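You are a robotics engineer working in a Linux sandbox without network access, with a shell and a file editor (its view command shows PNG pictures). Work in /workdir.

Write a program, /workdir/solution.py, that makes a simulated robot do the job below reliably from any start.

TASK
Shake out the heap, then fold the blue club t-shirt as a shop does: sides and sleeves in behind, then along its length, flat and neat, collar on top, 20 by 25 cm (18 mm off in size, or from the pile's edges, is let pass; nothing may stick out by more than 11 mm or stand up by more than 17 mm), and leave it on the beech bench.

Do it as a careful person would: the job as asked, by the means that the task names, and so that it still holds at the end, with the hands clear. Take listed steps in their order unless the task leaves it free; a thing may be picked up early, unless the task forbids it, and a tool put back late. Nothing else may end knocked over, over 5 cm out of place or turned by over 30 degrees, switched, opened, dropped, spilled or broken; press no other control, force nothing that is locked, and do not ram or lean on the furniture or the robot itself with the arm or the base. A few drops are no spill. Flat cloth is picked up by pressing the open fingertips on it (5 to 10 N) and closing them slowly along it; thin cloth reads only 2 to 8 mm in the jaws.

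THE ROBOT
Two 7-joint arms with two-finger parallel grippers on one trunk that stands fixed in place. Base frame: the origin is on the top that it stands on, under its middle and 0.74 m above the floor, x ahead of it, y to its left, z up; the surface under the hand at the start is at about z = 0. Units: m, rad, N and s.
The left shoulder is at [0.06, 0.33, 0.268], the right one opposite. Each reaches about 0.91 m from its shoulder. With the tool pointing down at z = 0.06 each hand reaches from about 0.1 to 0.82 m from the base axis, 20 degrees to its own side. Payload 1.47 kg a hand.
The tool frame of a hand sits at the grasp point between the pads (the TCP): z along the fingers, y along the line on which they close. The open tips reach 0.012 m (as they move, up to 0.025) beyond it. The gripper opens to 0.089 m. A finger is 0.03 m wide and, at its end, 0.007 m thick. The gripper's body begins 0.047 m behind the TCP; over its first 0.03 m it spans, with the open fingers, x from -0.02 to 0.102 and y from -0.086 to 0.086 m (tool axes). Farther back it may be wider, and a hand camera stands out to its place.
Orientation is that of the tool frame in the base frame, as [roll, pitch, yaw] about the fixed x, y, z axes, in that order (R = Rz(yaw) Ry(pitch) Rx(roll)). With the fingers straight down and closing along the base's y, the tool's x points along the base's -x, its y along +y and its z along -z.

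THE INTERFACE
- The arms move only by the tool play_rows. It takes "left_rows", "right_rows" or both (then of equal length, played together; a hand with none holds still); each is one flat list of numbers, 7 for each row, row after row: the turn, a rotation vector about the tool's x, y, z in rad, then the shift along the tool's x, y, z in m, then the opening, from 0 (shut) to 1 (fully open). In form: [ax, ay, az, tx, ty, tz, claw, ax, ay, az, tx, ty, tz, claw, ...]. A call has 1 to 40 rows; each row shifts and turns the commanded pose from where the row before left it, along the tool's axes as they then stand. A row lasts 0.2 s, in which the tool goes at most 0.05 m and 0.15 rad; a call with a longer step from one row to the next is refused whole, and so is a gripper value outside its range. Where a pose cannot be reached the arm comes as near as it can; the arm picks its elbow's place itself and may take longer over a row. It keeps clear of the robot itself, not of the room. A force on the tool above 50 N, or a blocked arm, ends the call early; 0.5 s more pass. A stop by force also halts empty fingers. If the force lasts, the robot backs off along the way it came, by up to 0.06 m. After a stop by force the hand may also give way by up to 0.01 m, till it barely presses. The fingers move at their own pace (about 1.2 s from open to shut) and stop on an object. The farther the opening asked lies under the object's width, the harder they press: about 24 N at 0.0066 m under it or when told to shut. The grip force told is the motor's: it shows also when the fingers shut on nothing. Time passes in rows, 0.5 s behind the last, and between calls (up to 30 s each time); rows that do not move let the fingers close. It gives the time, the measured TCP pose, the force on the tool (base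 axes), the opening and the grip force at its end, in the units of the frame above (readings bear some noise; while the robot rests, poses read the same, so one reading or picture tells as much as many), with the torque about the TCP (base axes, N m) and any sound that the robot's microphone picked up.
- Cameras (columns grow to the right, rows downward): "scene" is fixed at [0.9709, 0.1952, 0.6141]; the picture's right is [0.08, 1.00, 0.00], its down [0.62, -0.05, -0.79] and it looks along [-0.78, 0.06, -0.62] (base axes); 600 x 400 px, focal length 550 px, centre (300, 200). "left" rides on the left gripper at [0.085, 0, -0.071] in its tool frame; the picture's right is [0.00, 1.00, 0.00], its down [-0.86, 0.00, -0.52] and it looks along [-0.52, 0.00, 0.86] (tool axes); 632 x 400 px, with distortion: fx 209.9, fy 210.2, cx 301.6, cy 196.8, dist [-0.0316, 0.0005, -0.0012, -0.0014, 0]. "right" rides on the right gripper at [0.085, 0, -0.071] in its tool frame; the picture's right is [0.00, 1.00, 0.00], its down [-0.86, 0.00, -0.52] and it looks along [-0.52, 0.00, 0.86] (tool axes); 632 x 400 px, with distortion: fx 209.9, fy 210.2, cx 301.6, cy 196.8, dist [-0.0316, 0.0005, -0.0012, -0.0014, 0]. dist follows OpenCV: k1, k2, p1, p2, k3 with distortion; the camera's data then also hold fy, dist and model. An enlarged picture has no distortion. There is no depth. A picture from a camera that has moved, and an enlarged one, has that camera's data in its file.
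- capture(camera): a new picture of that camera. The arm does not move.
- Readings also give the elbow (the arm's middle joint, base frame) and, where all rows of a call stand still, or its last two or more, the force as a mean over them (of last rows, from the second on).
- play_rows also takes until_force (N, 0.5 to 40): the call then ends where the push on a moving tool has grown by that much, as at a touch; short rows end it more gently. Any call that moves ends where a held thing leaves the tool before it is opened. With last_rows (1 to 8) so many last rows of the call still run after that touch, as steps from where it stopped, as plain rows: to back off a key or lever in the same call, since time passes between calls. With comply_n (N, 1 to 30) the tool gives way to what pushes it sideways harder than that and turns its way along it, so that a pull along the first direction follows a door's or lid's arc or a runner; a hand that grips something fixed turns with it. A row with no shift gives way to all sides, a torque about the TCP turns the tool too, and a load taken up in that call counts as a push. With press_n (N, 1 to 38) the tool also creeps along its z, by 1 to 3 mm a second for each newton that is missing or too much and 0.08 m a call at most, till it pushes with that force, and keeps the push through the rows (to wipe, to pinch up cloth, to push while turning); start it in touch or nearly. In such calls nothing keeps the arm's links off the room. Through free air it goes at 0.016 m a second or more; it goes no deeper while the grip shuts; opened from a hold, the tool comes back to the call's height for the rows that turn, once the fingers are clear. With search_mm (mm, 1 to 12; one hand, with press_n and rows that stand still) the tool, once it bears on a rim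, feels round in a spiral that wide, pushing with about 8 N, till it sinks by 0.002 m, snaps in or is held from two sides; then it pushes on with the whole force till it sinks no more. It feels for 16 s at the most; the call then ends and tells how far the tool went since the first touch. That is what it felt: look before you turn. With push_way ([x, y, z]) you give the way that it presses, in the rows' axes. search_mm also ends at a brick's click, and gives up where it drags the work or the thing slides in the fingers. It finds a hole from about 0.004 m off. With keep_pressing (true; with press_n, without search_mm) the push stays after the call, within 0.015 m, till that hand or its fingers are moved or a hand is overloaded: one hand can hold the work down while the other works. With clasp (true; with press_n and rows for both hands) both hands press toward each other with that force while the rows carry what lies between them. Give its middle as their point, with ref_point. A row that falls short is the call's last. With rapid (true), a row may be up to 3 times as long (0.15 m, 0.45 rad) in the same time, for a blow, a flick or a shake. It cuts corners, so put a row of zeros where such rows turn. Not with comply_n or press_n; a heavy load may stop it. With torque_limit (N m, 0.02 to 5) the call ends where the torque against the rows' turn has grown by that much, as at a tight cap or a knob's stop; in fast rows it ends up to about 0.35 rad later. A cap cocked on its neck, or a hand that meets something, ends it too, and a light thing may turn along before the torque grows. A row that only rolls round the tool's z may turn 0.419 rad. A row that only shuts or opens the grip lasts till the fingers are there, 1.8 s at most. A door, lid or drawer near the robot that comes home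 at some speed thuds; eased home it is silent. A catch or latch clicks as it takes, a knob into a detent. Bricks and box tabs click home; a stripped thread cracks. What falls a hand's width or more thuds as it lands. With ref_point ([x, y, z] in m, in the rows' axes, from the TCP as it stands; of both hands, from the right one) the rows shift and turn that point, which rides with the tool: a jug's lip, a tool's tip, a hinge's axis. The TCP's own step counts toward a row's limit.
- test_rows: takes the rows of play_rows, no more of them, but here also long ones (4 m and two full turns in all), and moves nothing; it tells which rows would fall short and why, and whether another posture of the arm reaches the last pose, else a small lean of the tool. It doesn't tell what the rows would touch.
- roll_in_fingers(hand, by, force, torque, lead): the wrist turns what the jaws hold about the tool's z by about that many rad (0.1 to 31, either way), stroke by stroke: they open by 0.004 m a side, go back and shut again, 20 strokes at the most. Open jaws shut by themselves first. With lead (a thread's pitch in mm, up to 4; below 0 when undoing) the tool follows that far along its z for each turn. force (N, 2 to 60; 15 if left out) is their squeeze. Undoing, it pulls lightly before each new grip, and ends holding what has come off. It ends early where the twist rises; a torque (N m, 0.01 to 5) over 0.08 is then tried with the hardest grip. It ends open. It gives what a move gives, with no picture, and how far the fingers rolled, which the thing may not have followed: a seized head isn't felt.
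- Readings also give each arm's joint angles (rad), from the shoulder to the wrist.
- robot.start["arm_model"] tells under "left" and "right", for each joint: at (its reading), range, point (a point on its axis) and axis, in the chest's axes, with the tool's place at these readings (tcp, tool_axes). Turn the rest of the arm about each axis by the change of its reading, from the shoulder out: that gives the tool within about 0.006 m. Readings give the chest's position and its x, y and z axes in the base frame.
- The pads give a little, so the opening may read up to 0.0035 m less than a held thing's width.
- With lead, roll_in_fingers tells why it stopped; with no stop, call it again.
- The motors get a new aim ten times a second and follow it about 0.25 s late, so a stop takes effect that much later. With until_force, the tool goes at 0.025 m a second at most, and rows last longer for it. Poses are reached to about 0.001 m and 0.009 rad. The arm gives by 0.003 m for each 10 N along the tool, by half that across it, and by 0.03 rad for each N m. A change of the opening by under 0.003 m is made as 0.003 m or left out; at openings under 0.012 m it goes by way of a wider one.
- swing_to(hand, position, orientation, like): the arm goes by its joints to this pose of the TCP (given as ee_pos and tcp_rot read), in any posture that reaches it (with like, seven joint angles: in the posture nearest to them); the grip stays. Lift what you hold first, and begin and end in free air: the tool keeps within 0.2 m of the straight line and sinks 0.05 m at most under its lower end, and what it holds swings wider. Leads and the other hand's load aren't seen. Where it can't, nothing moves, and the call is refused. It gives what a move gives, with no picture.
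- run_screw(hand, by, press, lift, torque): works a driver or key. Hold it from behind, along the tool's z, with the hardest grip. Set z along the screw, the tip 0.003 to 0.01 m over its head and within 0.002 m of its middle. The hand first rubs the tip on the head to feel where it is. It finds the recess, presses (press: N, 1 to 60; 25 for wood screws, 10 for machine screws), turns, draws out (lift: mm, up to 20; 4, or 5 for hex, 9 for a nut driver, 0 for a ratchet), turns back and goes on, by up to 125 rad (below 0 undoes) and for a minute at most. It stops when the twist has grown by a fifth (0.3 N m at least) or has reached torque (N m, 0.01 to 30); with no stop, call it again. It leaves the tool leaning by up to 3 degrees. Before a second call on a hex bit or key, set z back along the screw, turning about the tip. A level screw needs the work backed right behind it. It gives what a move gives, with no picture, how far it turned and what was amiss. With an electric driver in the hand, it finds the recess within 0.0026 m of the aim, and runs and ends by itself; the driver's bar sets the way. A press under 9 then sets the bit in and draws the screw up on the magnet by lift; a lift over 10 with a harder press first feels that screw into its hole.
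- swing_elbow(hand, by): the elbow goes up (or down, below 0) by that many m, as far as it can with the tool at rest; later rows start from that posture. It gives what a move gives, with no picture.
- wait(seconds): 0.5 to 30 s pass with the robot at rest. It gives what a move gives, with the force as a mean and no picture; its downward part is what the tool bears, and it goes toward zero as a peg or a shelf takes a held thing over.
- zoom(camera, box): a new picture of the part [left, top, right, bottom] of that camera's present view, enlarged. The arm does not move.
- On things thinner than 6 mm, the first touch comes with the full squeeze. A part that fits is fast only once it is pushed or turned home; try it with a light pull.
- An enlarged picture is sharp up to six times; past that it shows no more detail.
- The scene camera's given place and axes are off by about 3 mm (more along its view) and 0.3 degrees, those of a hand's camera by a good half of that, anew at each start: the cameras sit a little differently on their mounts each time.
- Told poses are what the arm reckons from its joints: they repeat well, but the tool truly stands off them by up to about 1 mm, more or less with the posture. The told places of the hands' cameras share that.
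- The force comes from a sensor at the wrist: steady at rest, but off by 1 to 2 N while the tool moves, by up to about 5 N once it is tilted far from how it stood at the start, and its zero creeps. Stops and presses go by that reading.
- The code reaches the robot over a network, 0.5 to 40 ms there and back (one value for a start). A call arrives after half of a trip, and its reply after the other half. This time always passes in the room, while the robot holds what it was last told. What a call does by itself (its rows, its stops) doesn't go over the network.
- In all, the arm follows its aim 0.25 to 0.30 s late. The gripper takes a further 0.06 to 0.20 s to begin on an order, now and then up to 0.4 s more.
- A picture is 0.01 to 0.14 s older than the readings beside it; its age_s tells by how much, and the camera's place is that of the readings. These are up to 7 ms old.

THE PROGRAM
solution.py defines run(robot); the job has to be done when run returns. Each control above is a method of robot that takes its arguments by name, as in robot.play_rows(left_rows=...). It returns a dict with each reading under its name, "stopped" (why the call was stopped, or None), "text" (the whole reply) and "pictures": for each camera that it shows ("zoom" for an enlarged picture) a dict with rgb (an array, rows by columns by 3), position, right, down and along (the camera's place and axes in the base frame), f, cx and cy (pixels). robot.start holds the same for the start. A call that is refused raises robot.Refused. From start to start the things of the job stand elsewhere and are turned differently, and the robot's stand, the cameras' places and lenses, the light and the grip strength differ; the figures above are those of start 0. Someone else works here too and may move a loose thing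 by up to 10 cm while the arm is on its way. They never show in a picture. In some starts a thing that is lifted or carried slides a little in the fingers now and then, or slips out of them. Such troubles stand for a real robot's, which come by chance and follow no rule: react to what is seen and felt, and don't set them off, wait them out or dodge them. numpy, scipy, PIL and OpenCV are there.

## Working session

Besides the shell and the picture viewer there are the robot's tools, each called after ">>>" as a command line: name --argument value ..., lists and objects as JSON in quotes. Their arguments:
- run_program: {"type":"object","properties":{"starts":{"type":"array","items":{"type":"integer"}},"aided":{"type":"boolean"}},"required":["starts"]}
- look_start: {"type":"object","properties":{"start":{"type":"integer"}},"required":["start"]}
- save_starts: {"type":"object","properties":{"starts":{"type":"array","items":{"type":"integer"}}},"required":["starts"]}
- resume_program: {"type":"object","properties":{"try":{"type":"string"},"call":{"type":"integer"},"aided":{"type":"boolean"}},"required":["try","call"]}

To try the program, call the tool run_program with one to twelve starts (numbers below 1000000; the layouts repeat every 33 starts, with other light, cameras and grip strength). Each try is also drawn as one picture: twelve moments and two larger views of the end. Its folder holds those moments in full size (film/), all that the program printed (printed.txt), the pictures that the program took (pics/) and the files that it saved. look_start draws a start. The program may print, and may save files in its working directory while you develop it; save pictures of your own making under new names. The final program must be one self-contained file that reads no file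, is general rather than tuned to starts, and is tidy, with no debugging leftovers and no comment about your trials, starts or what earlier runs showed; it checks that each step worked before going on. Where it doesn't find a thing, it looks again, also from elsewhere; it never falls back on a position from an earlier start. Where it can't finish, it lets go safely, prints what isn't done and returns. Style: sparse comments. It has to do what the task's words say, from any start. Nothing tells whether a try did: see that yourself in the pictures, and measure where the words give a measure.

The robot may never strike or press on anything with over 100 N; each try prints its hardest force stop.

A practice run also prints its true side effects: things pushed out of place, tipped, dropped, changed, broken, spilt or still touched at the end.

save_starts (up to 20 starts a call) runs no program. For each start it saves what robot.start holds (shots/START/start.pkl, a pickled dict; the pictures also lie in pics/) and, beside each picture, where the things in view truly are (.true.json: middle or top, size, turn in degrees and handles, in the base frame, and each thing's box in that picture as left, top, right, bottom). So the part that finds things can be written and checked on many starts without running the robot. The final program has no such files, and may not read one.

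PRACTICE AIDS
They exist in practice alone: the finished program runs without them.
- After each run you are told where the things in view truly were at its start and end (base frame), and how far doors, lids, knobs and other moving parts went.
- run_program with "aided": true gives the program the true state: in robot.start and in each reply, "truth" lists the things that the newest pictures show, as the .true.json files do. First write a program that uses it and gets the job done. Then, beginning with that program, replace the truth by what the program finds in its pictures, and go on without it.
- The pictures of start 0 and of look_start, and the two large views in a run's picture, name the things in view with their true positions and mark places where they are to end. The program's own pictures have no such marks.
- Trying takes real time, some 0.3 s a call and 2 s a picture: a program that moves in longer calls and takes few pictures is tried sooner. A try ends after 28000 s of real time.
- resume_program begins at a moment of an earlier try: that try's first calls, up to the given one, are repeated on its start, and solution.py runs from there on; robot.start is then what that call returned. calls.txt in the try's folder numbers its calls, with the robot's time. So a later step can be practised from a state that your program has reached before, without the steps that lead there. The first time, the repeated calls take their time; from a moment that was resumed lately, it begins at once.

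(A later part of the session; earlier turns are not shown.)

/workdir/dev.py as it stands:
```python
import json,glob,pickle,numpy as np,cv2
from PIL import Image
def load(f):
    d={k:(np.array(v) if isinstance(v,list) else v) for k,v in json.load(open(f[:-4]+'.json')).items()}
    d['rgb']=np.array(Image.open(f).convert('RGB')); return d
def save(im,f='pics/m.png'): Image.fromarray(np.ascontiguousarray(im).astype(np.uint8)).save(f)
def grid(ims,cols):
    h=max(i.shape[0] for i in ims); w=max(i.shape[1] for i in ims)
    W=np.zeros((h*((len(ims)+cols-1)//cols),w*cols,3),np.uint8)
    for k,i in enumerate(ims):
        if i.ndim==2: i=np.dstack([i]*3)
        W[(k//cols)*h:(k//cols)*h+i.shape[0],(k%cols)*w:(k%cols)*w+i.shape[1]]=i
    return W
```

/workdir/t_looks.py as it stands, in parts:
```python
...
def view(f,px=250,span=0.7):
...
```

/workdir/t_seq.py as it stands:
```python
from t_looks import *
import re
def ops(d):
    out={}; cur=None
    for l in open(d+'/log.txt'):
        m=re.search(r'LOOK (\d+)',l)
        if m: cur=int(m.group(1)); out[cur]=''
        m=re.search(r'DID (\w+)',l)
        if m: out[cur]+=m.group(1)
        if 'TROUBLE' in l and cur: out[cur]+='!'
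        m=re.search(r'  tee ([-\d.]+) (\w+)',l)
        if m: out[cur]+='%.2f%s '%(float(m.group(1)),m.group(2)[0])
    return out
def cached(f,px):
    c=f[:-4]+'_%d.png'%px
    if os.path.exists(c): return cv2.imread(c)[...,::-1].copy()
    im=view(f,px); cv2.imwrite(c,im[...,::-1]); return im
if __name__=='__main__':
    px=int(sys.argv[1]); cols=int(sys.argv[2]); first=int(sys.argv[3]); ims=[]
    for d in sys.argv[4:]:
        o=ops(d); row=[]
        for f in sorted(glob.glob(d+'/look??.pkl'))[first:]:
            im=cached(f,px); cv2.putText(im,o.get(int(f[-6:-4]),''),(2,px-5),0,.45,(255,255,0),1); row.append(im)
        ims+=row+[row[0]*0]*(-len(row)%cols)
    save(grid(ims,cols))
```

View /workdir/pics/m.png

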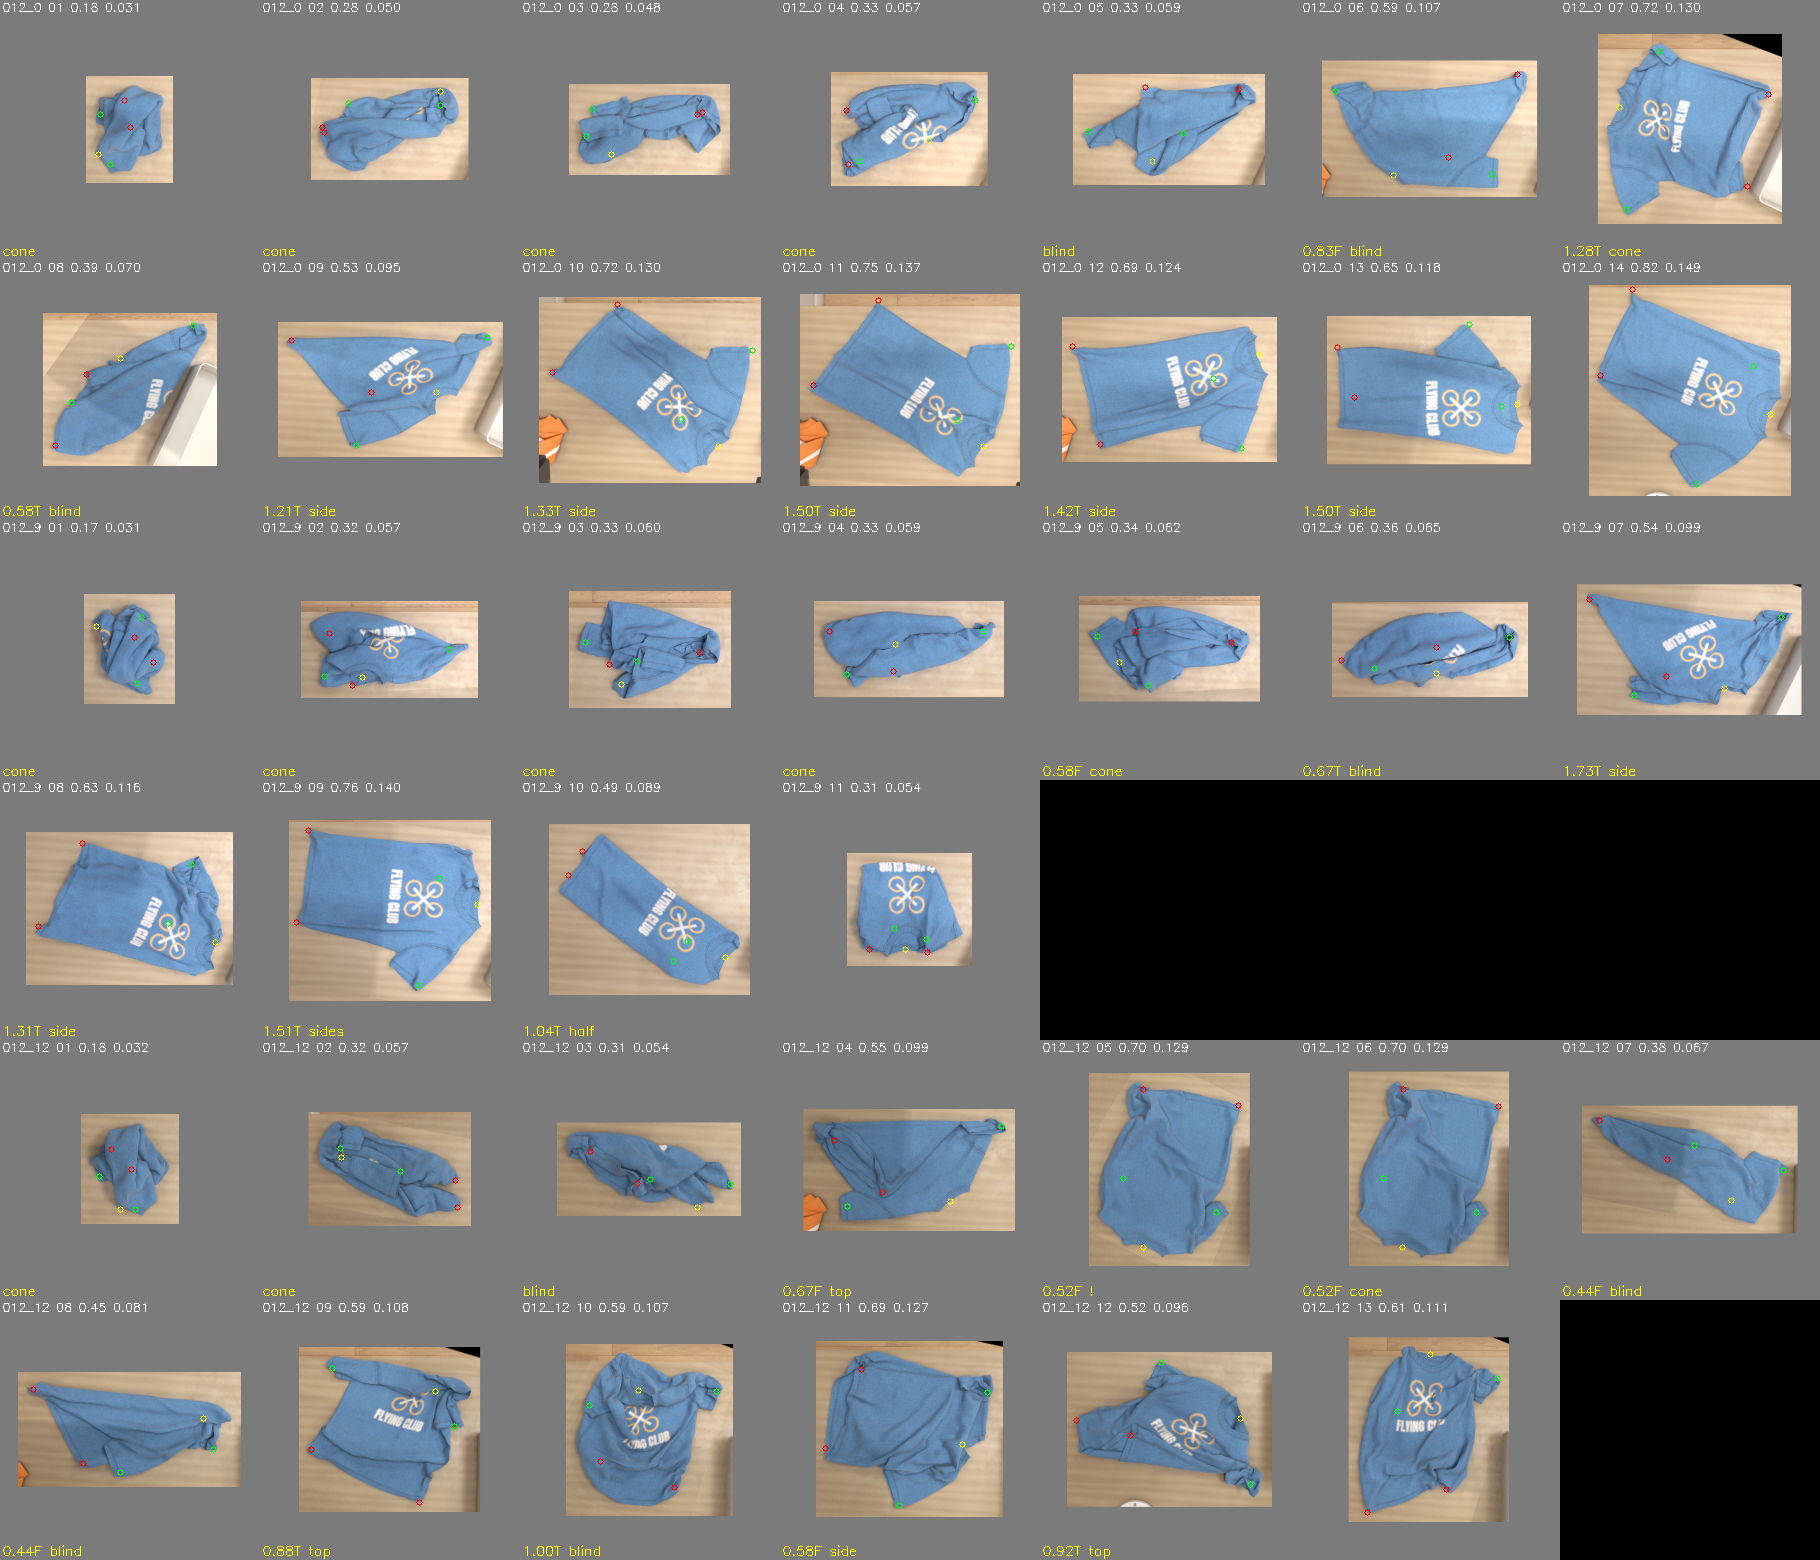

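```bash
cd /workdir && time python3 t_seq.py 260 7 0 runs/012_start13 runs/012_start14 runs/012_start1 && cp pics/m.png pics/m1.png && python3 t_seq.py 260 7 0 runs/012_start4 runs/012_start5 runs/012_start7 && cp pics/m.png pics/m2.png && python3 t_seq.py 230 8 0 runs/012_start2 runs/012_start3 runs/012_start6 && cp pics/m.png pics/m3.png
```

```text
real	0m14.211s
user	0m12.706s
sys	0m1.789s
```

View /workdir/pics/m1.png

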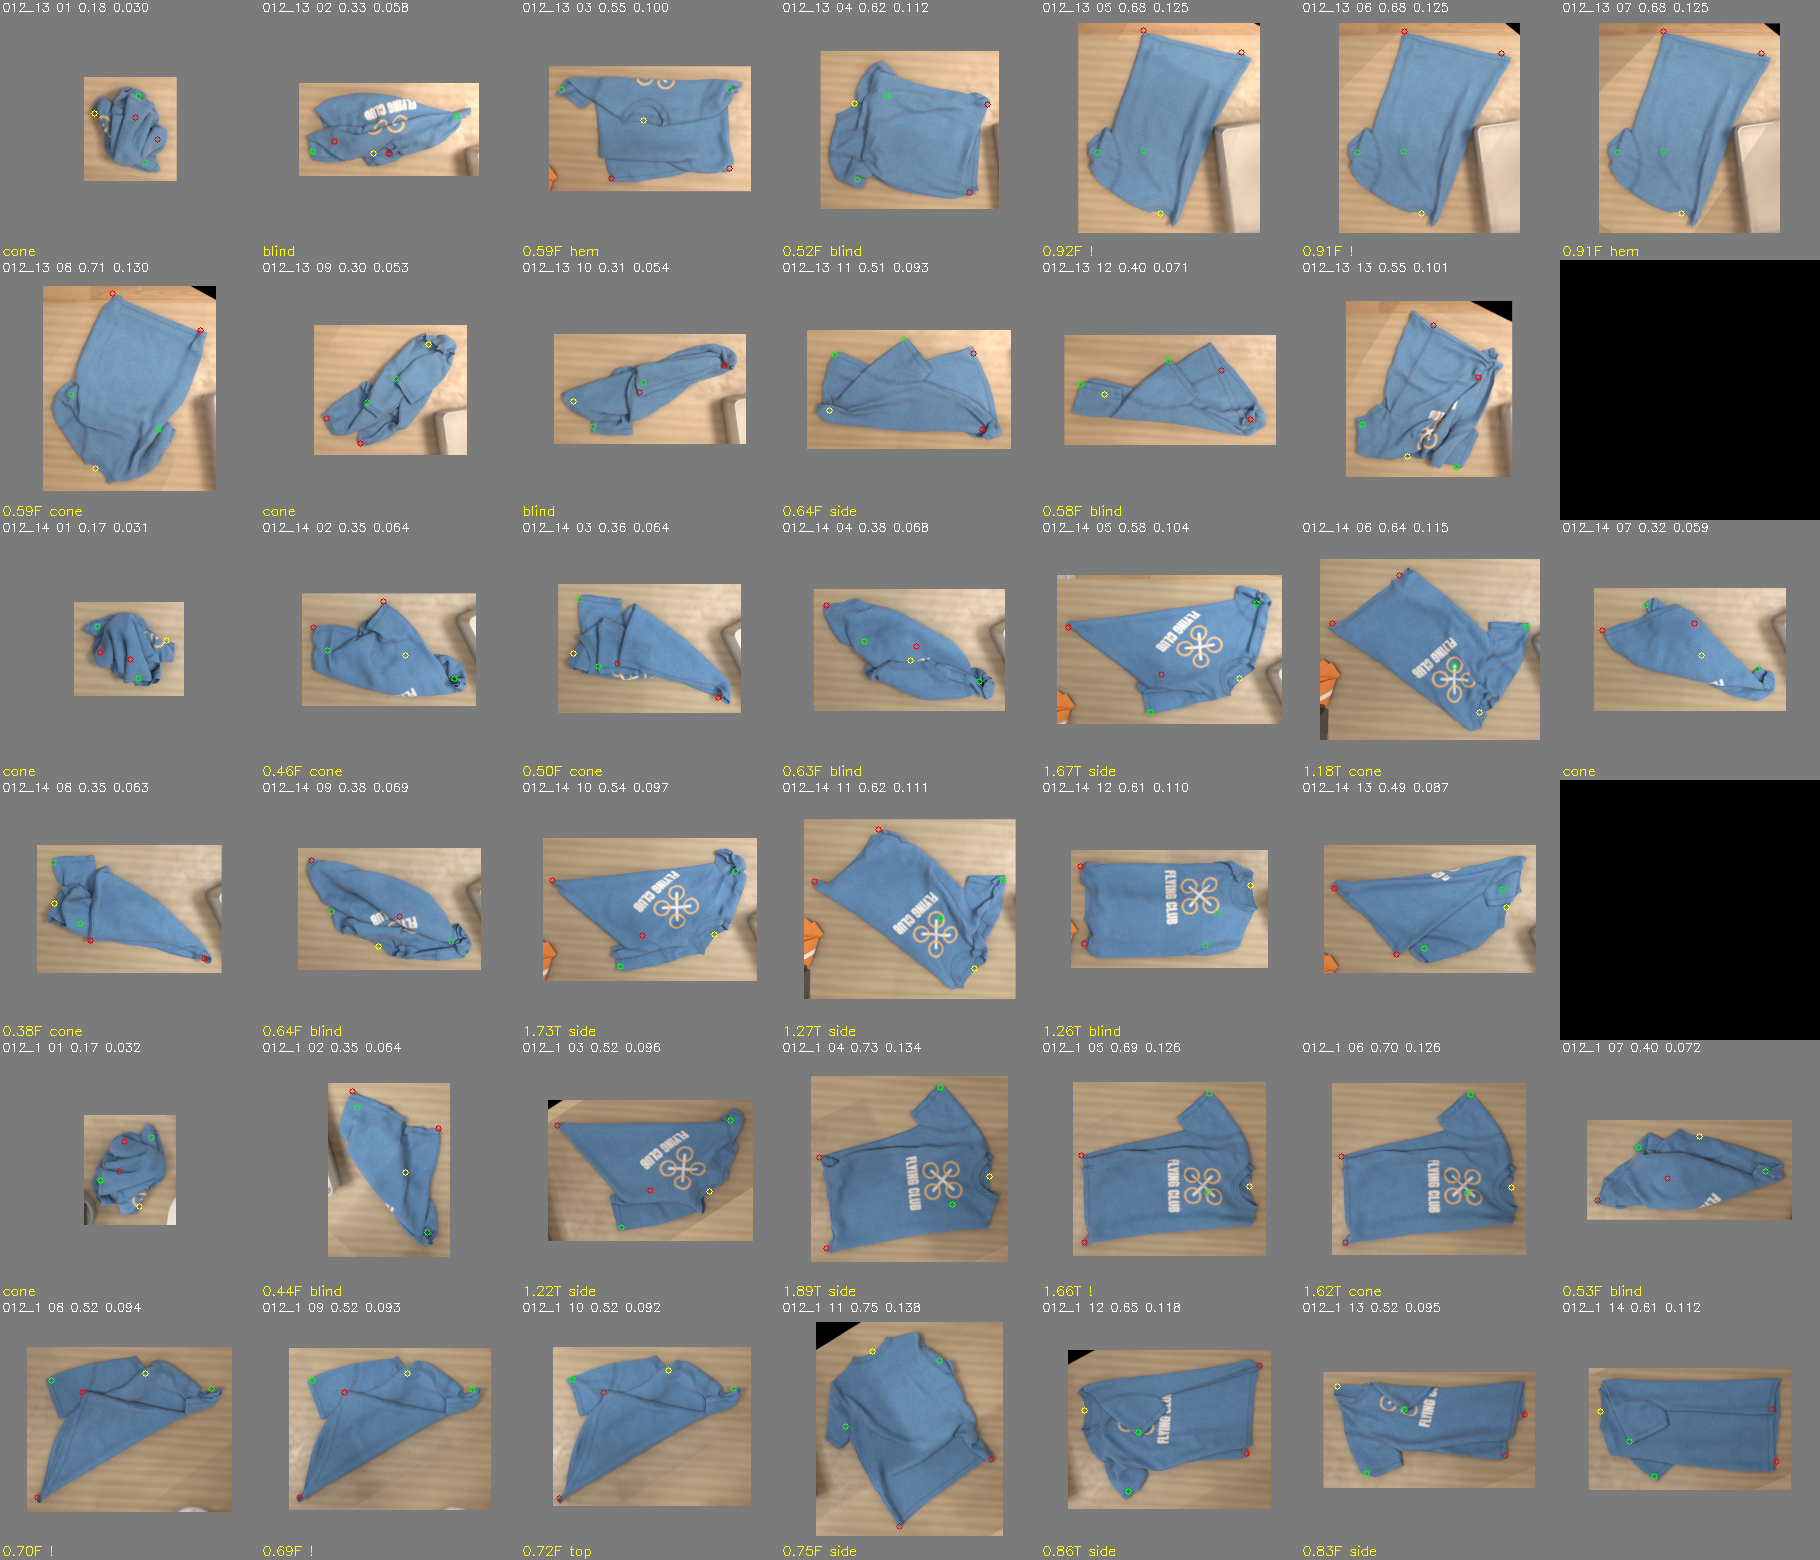

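View /workdir/pics/m2.png

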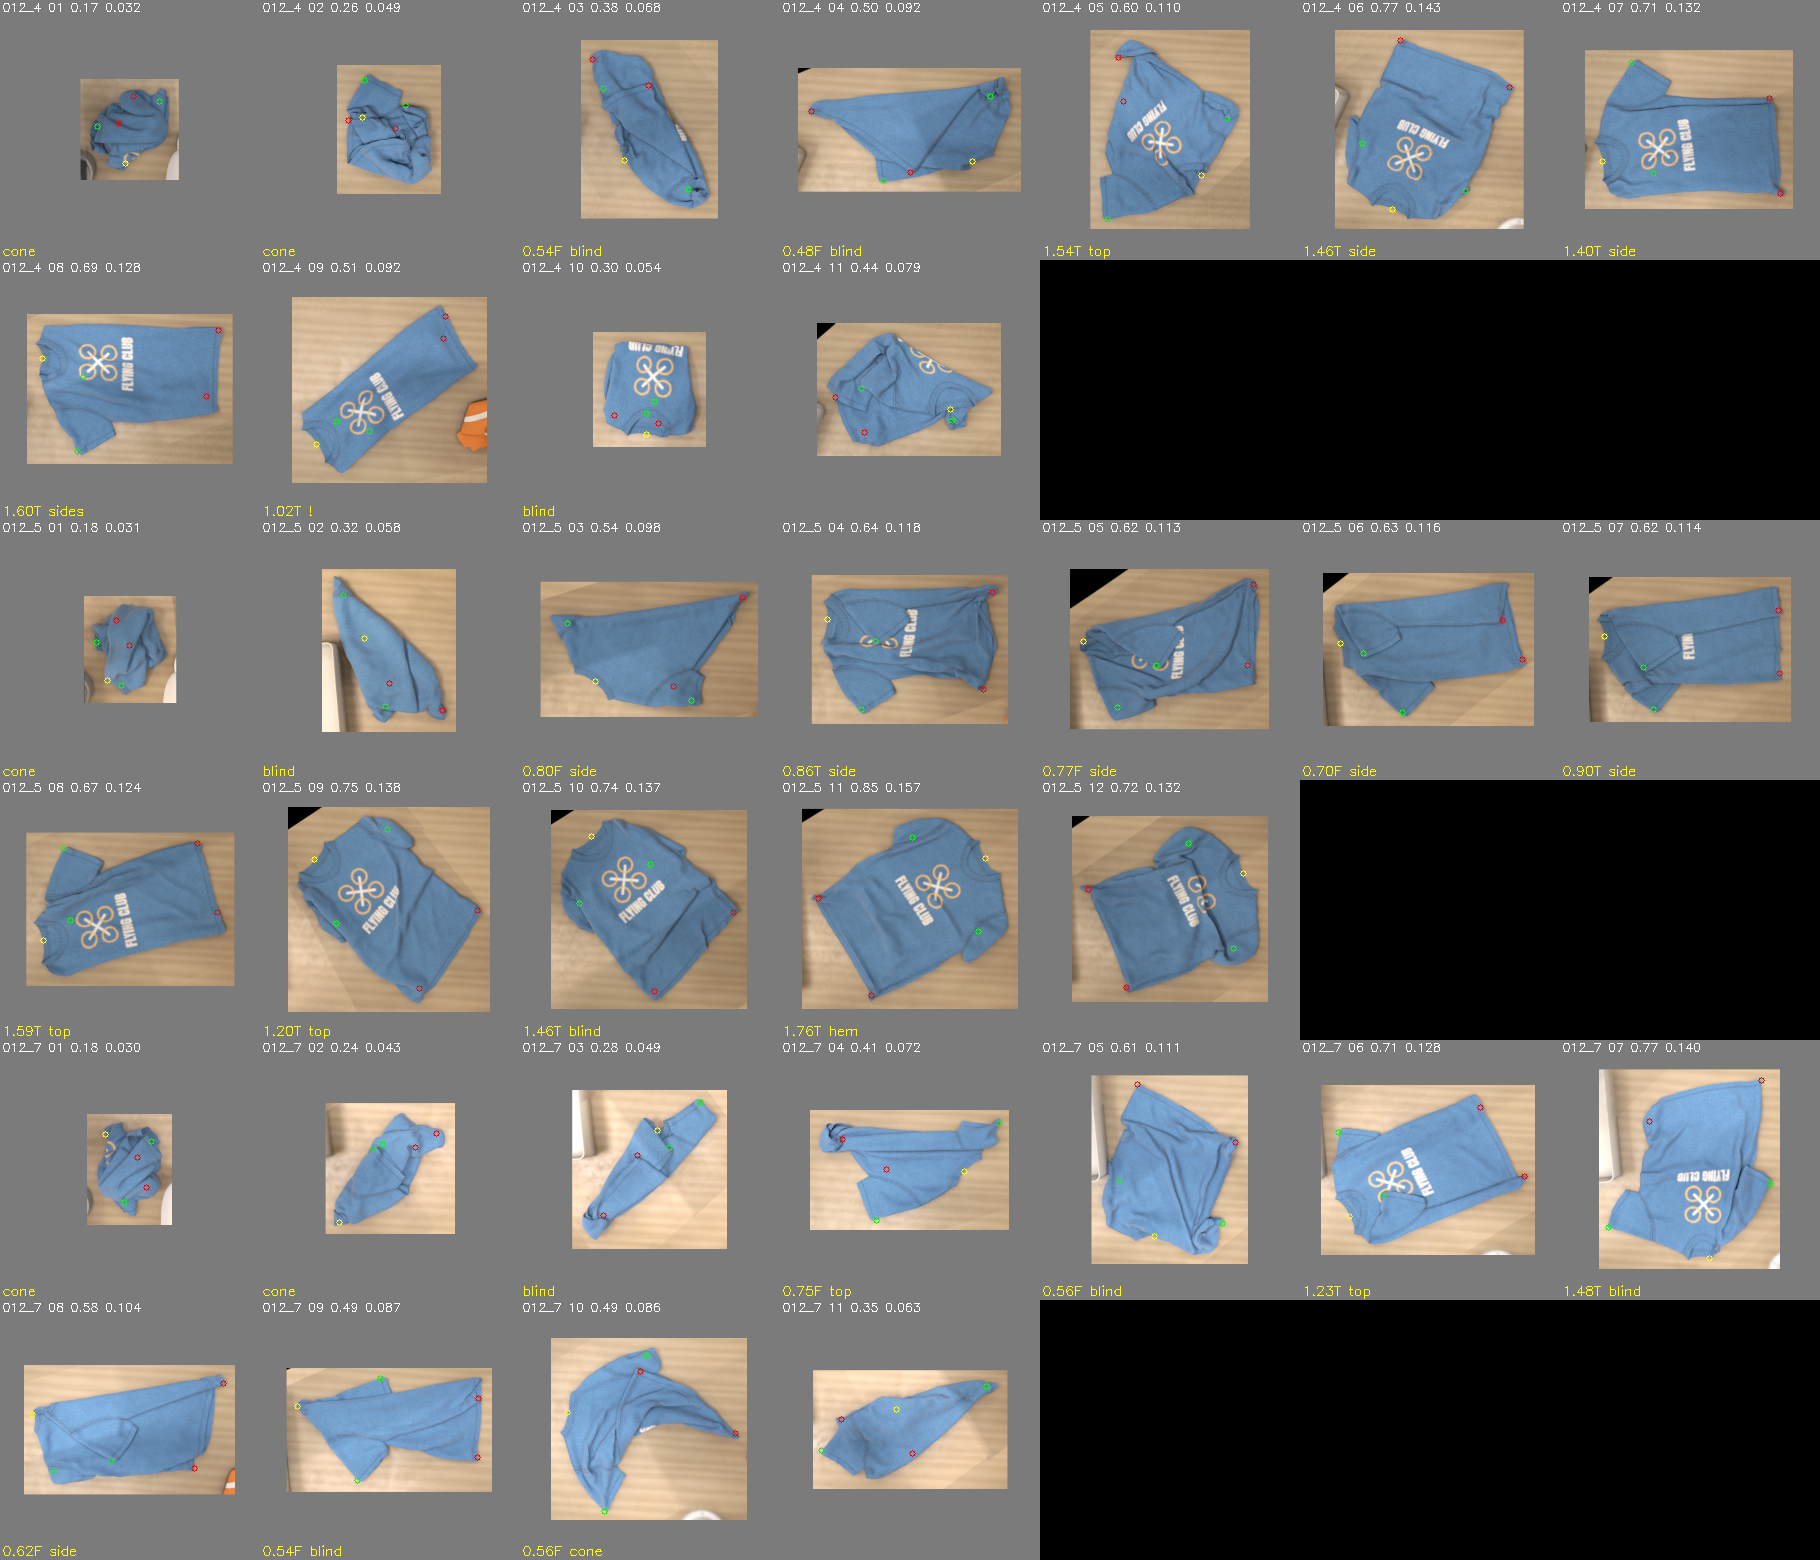

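View /workdir/pics/m3.png

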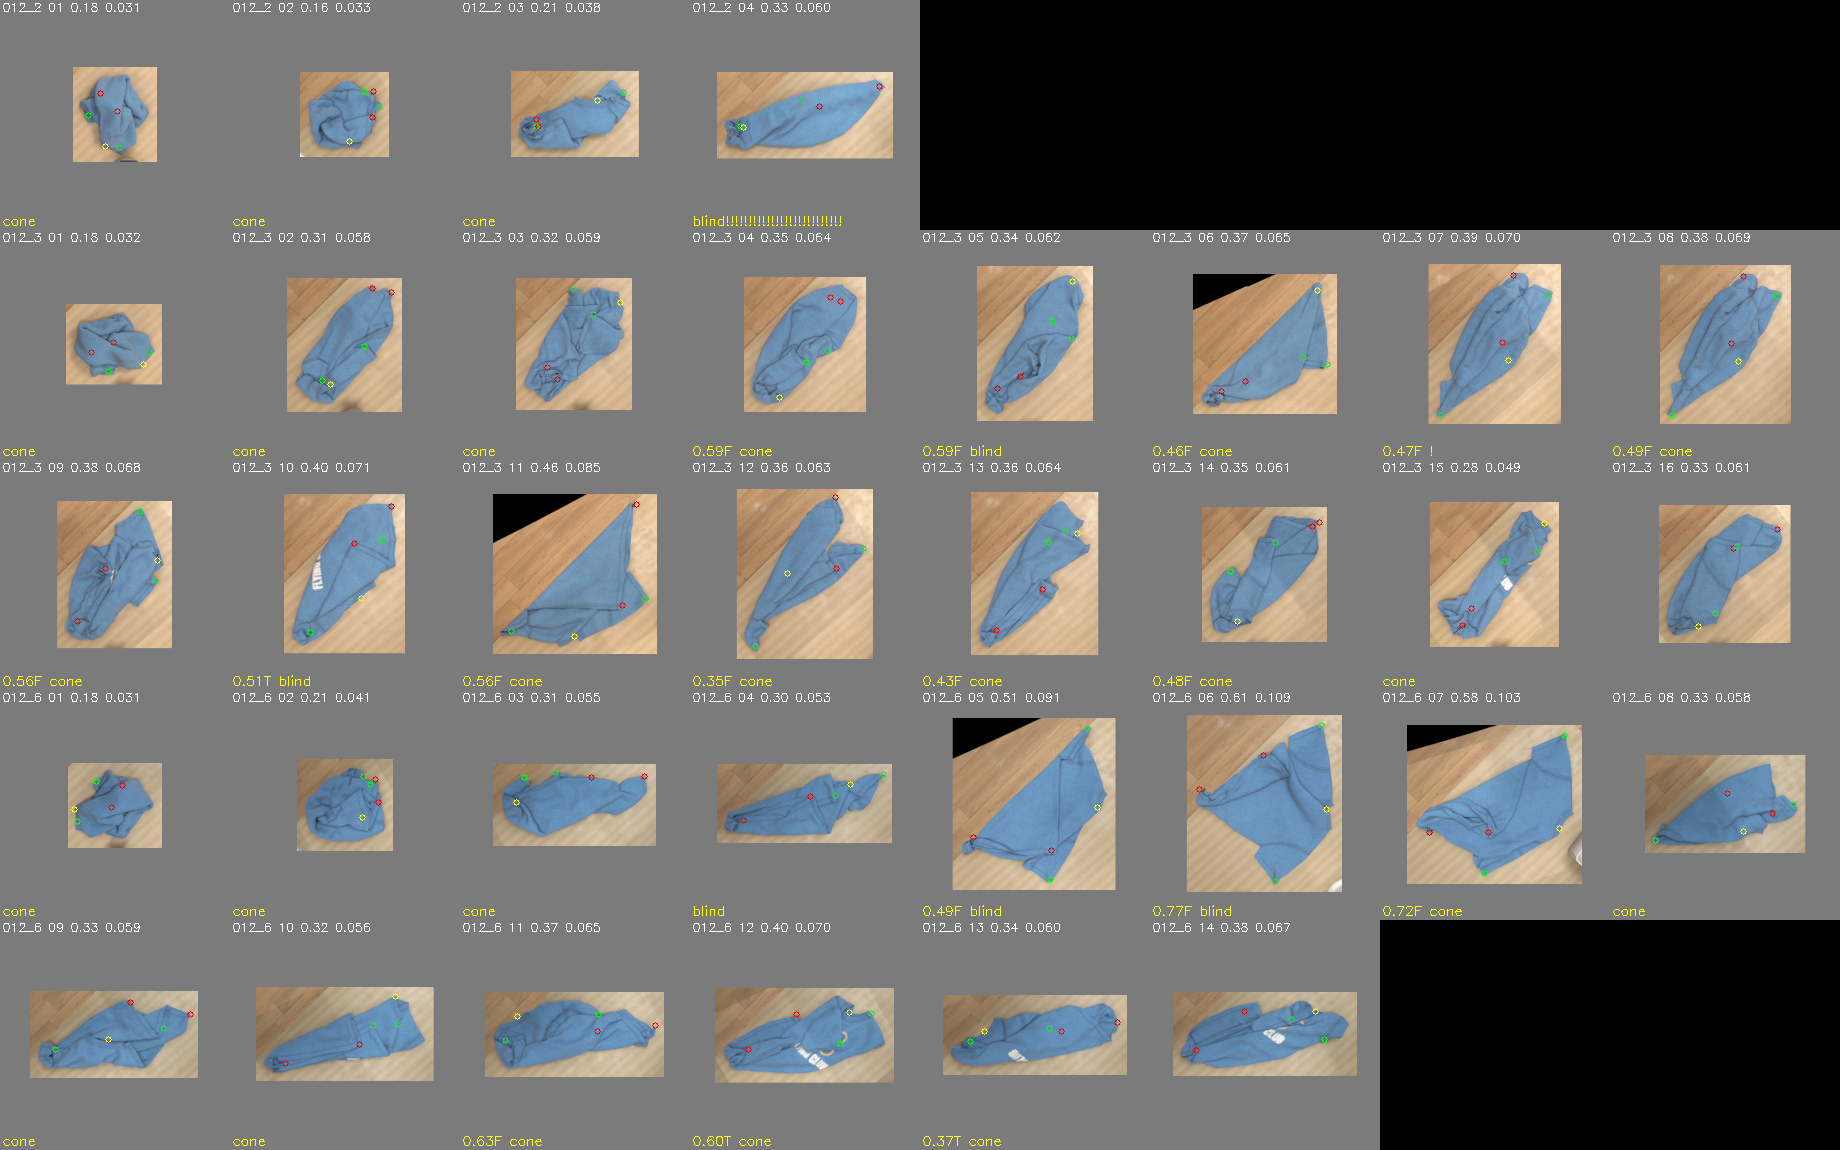

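```bash
cd /workdir && cat > t_big.py <<'EOF'
from t_looks import *
px=int(sys.argv[1]); span=float(sys.argv[2]); cols=int(sys.argv[3])
fs=[a if a.endswith('.pkl') else 'runs/%s_start%s/look%02d.pkl'%(*a.split(':')[:2],int(a.split(':')[2])) for a in sys.argv[4:]]
save(grid([view(f,px,span) for f in fs],cols))
EOF
python3 t_big.py 620 0.4 3 012:9:11 012:4:10 ; cp pics/m.png pics/m1.png; python3 t_big.py 600 0.62 2 012:9:9 012:9:10 012:4:8 012:4:9; ls runs/012_start9/pics | tail -32 | tr '\n' ' '; grep -A22 'LOOK 9 ' runs/012_start9/log.txt | cut -c1-330;  grep -A22 'LOOK 10 ' runs/012_start9/log.txt | cut -c1-330
```

```text
204_left.json 204_left.png 205_right.json 205_right.png 210_left.json 210_left.png 211_zoom.json 211_zoom.png 212_zoom.json 212_zoom.png 213_zoom.json 213_zoom.png 214_zoom.json 214_zoom.png 215_right.json 215_right.png 224_scene.json 224_scene.png 226_scene.json 226_scene.png 227_left.json 227_left.png 228_right.json 228_right.png 233_left.json 233_left.png 234_zoom.json 234_zoom.png 235_zoom.json 235_zoom.png 236_right.json 236_right.png [2922] LOOK 9 270.9 left area 0.14 [{}, {'top_z': 0.032, 'own_corners': [[0.652, 0.471, 0.002], [0.404, 0.503, 0.002], [0.234, 0.174, 0.017], [0.522, 0.118, 0.004]], 'lies_open': 0.76, 'neck': [0.451, 0.018, 0.002]}, {'centre': [0.331, -0.162, 0.043]}]
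[2924]   tub check 0.5067514 0.5067514 [0.0, 0.004]
[2927]   tee 1.51 True 6.221
[2927]   fold line 1 [0.694, 0.55, 0.676] 0.815 0.833
[2927]   fold line -1 [0.907, 0.953, 0.567] 0.982 0.95
[2927]   option sides 1.809 0.003 [0.572, 0.458] [-0.1, 0.016] [0.521, 0.032] [-0.1, 0.451]
[2927]   option sides 1.64 0.002 [0.459, 0.471] [0.1, 0.016] [0.364, 0.057] [0.1, 0.451]
[2927]   option side 0.775 0.0 [0.643, 0.458] [-0.164, 0.014] [0.557, 0.045] [-0.1, 0.451]
[2928]   option side 0.748 0.001 [0.643, 0.458] [-0.164, 0.014] [0.592, 0.048] [-0.135, 0.44]
[2928]   option side 0.638 0.0 [0.394, 0.485] [0.075, 0.016] [0.382, 0.043] [0.075, 0.459]
[2928]   option side 0.633 0.0 [0.394, 0.485] [0.075, 0.016] [0.357, 0.054] [0.1, 0.451]
[2928]   carry sides 0.003 [0.445, 0.225] [-0.793, 0.609] [0.609, 0.793]
[2939]    swing 278.2 l [0.573, 0.459, 0.16, 1.451, -0.001, -0.003, 1.0] [-0.2, 0.2, -0.0, 1.9, 0.0, 1.0, 1.2] 
[2943]    swing 280.7 r [0.521, 0.03, 0.16, 1.45, 0.001, -0.004, 1.0] [0.6, 0.4, 0.0, 1.6, -0.0, 1.1, -0.8] 
[2947]    play 282.9 1 {} l [0.573, 0.458, 0.16] 0.044 [-0.2, -0.3, 0.3] [-0.2, 0.2, -0.0, 1.9, 0.0, 1.0, 1.2] 0.18 r [0.521, 0.032, 0.16] 0.044 [-0.2, -0.3, 0.3] [0.6, 0.4, 0.0, 1.6, -0.0, 1.1, -0.8] 0.19 
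[2956]    play 284.3 4 {} l [0.573, 0.459, 0.009] 0.044 [0.1, -0.4, 0.5] [-0.2, 0.5, -0.0, 2.0, 0.0, 0.7, 1.2] 0.24 r [0.521, 0.032, 0.009] 0.044 [0.3, -0.2, 0.8] [0.6, 0.6, 0.0, 1.7, -0.0, 0.8, -0.8] 0.23 
[3017]    play 287.6 5 {'press_n': 7} l [0.574, 0.459, 0.002] 0.004 [-0.3, 0.2, 5.7] [-0.2, 0.5, -0.0, 2.0, 0.0, 0.6, 1.2] 0.24 r [0.523, 0.034, 0.003] 0.005 [0.4, 0.2, 7.4] [0.6, 0.6, 0.0, 1.7, -0.0, 0.7, -0.8] 0.23 
[3077]    play 291.1 14 {} l [0.597, 0.382, 0.424] 0.004 [-0.5, -0.4, 0.0] [-0.1, 0.2, 0.0, 1.1, -0.0, 1.7, 0.8] 0.18 r [0.334, 0.039, 0.426] 0.004 [0.0, 0.1, -0.2] [0.8, 0.0, 0.2, 1.3, -0.0, 1.8, 0.0] 0.1 
[3105]    play 293.0 6 {'rapid': True} l [0.596, 0.382, 0.429] 0.004 [-0.3, -0.5, -0.1] [-0.1, 0.2, 0.0, 1.1, -0.0, 1.7, 0.8] 0.18 r [0.334, 0.038, 0.429] 0.004 [-0.1, 0.0, -0.5] [0.8, 0.0, 0.2, 1.3, -0.0, 1.8, 0.0] 0.1 
[3153]    play 296.3 14 {} l [0.433, 0.508, 0.182] 0.004 [-0.6, -0.6, -0.6] [-0.3, -0.2, -0.1, 2.3, -0.0, 1.0, 0.5] 0.06 r [0.168, 0.164, 0.182] 0.004 [-0.4, -0.2, 0.3] [1.0, 0.1, 0.4, 1.9, -0.1, 1.1, 0.5] 0.09 
[3196]    play 299.1 10 {} l [0.576, 0.397, 0.008] 0.004 [-1.1, -0.1, 1.3] [-0.1, 0.5, 0.0, 2.0, -0.0, 0.7, 0.8] 0.24 r [0.314, 0.052, 0.009] 0.004 [-0.3, 0.4, 0.7] [0.8, 0.3, 0.2, 2.3, -0.1, 0.6, 0.1] 0.15 
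[3232]    play 301.3 8 {} l [0.593, 0.383, 0.158] 0.044 [-0.3, -0.5, -0.6] [-0.1, 0.3, 0.0, 1.8, -0.0, 1.0, 0.8] 0.19 r [0.331, 0.039, 0.16] 0.044 [-0.7, -0.8, -0.4] [0.7, 0.0, 0.2, 2.2, -0.0, 1.0, 0.0] 0.09 
[3232] DID sides 301.3
[3246] LOOK 10 306.3 left area 0.089 [{}, {'top_z': 0.028, 'own_corners': [[0.549, 0.451, 0.013], [0.485, 0.488, 0.002], [0.309, 0.169, 0.001], [0.255, 0.205, 0.011]], 'lies_open': 0.49, 'neck': [0.264, 0.066, 0.002]}, {'centre': [0.331, -0.162, 0.043]}]
[3248]   tub check 0.52259237 0.52259237 [0.0, 0.004]
[3250]   tee 1.045 True 4.258
[3250]   fold line 1 [0.567, 0.0, 0.471] 0.854 0.463
[3250]   fold line -1 [0.505, 0.0, 0.324] 0.702 0.132
[3250] STRIP [0.191, 0.475] [0.008, 0.011, 0.002, 0.013] 0.976 265
[3251]   option half 2.588 0.062 [0.309, 0.319] None [0.427, 0.229] None
[3251]   option side 0.877 0.0 [0.439, 0.502] [0.1, 0.016] [0.208, 0.125] [0.075, 0.459]
[3251]   option side 0.876 0.0 [0.459, 0.487] [0.075, 0.016] [0.208, 0.125] [0.075, 0.459]
[3251]   option side 0.609 0.0 [0.581, 0.399] [-0.075, 0.016] [0.331, 0.04] [-0.075, 0.459]
[3252]   option side 0.572 0.0 [0.601, 0.384] [-0.1, 0.016] [0.331, 0.04] [-0.075, 0.459]
[3252]   option side 0.568 0.0 [0.439, 0.502] [0.1, 0.016] [0.19, 0.144] [0.1, 0.451]
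[3252]   carry half 0.062 [0.55, 0.18] [-1.0, 0.0] [0.0, 1.0]
[3260]    swing 314.3 l [0.309, 0.319, 0.159, 2.494, -0.002, 0.004, 1.0] [-0.8, -1.0, 0.7, 2.8, 0.6, 1.3, 1.9] 
[3265]    swing 316.8 r [0.427, 0.23, 0.16, -0.646, 0.004, 0.002, 1.0] [1.0, 0.8, 0.0, 1.1, -0.0, 1.3, 1.6] 
[3267]    play 318.3 1 {} l [0.309, 0.318, 0.16] 0.044 [-0.3, -0.6, 0.1] [-0.8, -1.0, 0.7, 2.8, 0.6, 1.3, 1.9] -0.08 r [0.426, 0.23, 0.16] 0.045 [0.1, -0.2, 0.1] [1.0, 0.8, 0.0, 1.1, -0.0, 1.3, 1.6] 0.19 
[3276]    play 320.2 4 {} l [0.309, 0.318, 0.009] 0.044 [-0.4, -0.4, 0.7] [-0.6, -0.4, 0.9, 3.0, 0.7, 0.5, 2.1] 0.02 r [0.426, 0.229, 0.007] 0.045 [0.2, -0.3, 0.8] [1.0, 0.9, 0.0, 1.2, 0.0, 1.0, 1.6] 0.2 
[3336]    play 323.5 5 {'press_n': 7} l [0.311, 0.318, 0.004] 0.005 [0.2, -0.5, 6.4] [-0.6, -0.4, 0.9, 3.0, 0.7, 0.5, 2.1] 0.03 r [0.427, 0.231, 0.004] 0.004 [-0.2, -0.8, 7.1] [1.0, 0.9, 0.0, 1.2, 0.0, 1.0, 1.6] 0.21 
[3408]    play 327.6 14 {} l [0.421, 0.256, 0.294] 0.005 [-0.2, -0.4, -0.3] [-0.5, -0.5, 0.6, 2.1, 0.3, 1.4, 1.5] -0.0 r [0.421, 0.104, 0.292] 0.004 [-0.1, 0.1, -0.4] [1.0, 0.3, -0.2, 1.4, 0.1, 1.4, 2.4] 0.14 
[3552]    play 332.3 20 {} l [0.552, 0.254, 0.011] 0.005 [-1.6, -0.3, 3.6] [-0.5, 0.5, 0.7, 2.1, -0.5, 0.7, 2.1] 0.23 r [0.55, 0.105, 0.011] 0.004 [-0.3, -0.2, 1.3] [0.8, 0.9, -0.1, 1.3, 0.1, 0.9, 2.2] 0.24 
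[3611]    play 334.6 8 {} l [0.572, 0.253, 0.16] 0.045 [-0.2, -0.5, -0.1] [-0.6, 0.3, 0.8, 1.9, -0.2, 1.0, 1.9] 0.18 r [0.572, 0.105, 0.16] 0.044 [0.2, -0.3, 0.2] [0.8, 0.8, -0.1, 1.0, 0.1, 1.3, 2.2] 0.24 
[3611] DID half 334.6
[3616]    swing 337.8 r [0.409, -0.419, 0.33, -0.248, -0.002, -0.0, 0.5] [-0.2, -0.4, -0.0, 2.1, -0.0, 1.5, 0.0] 
```

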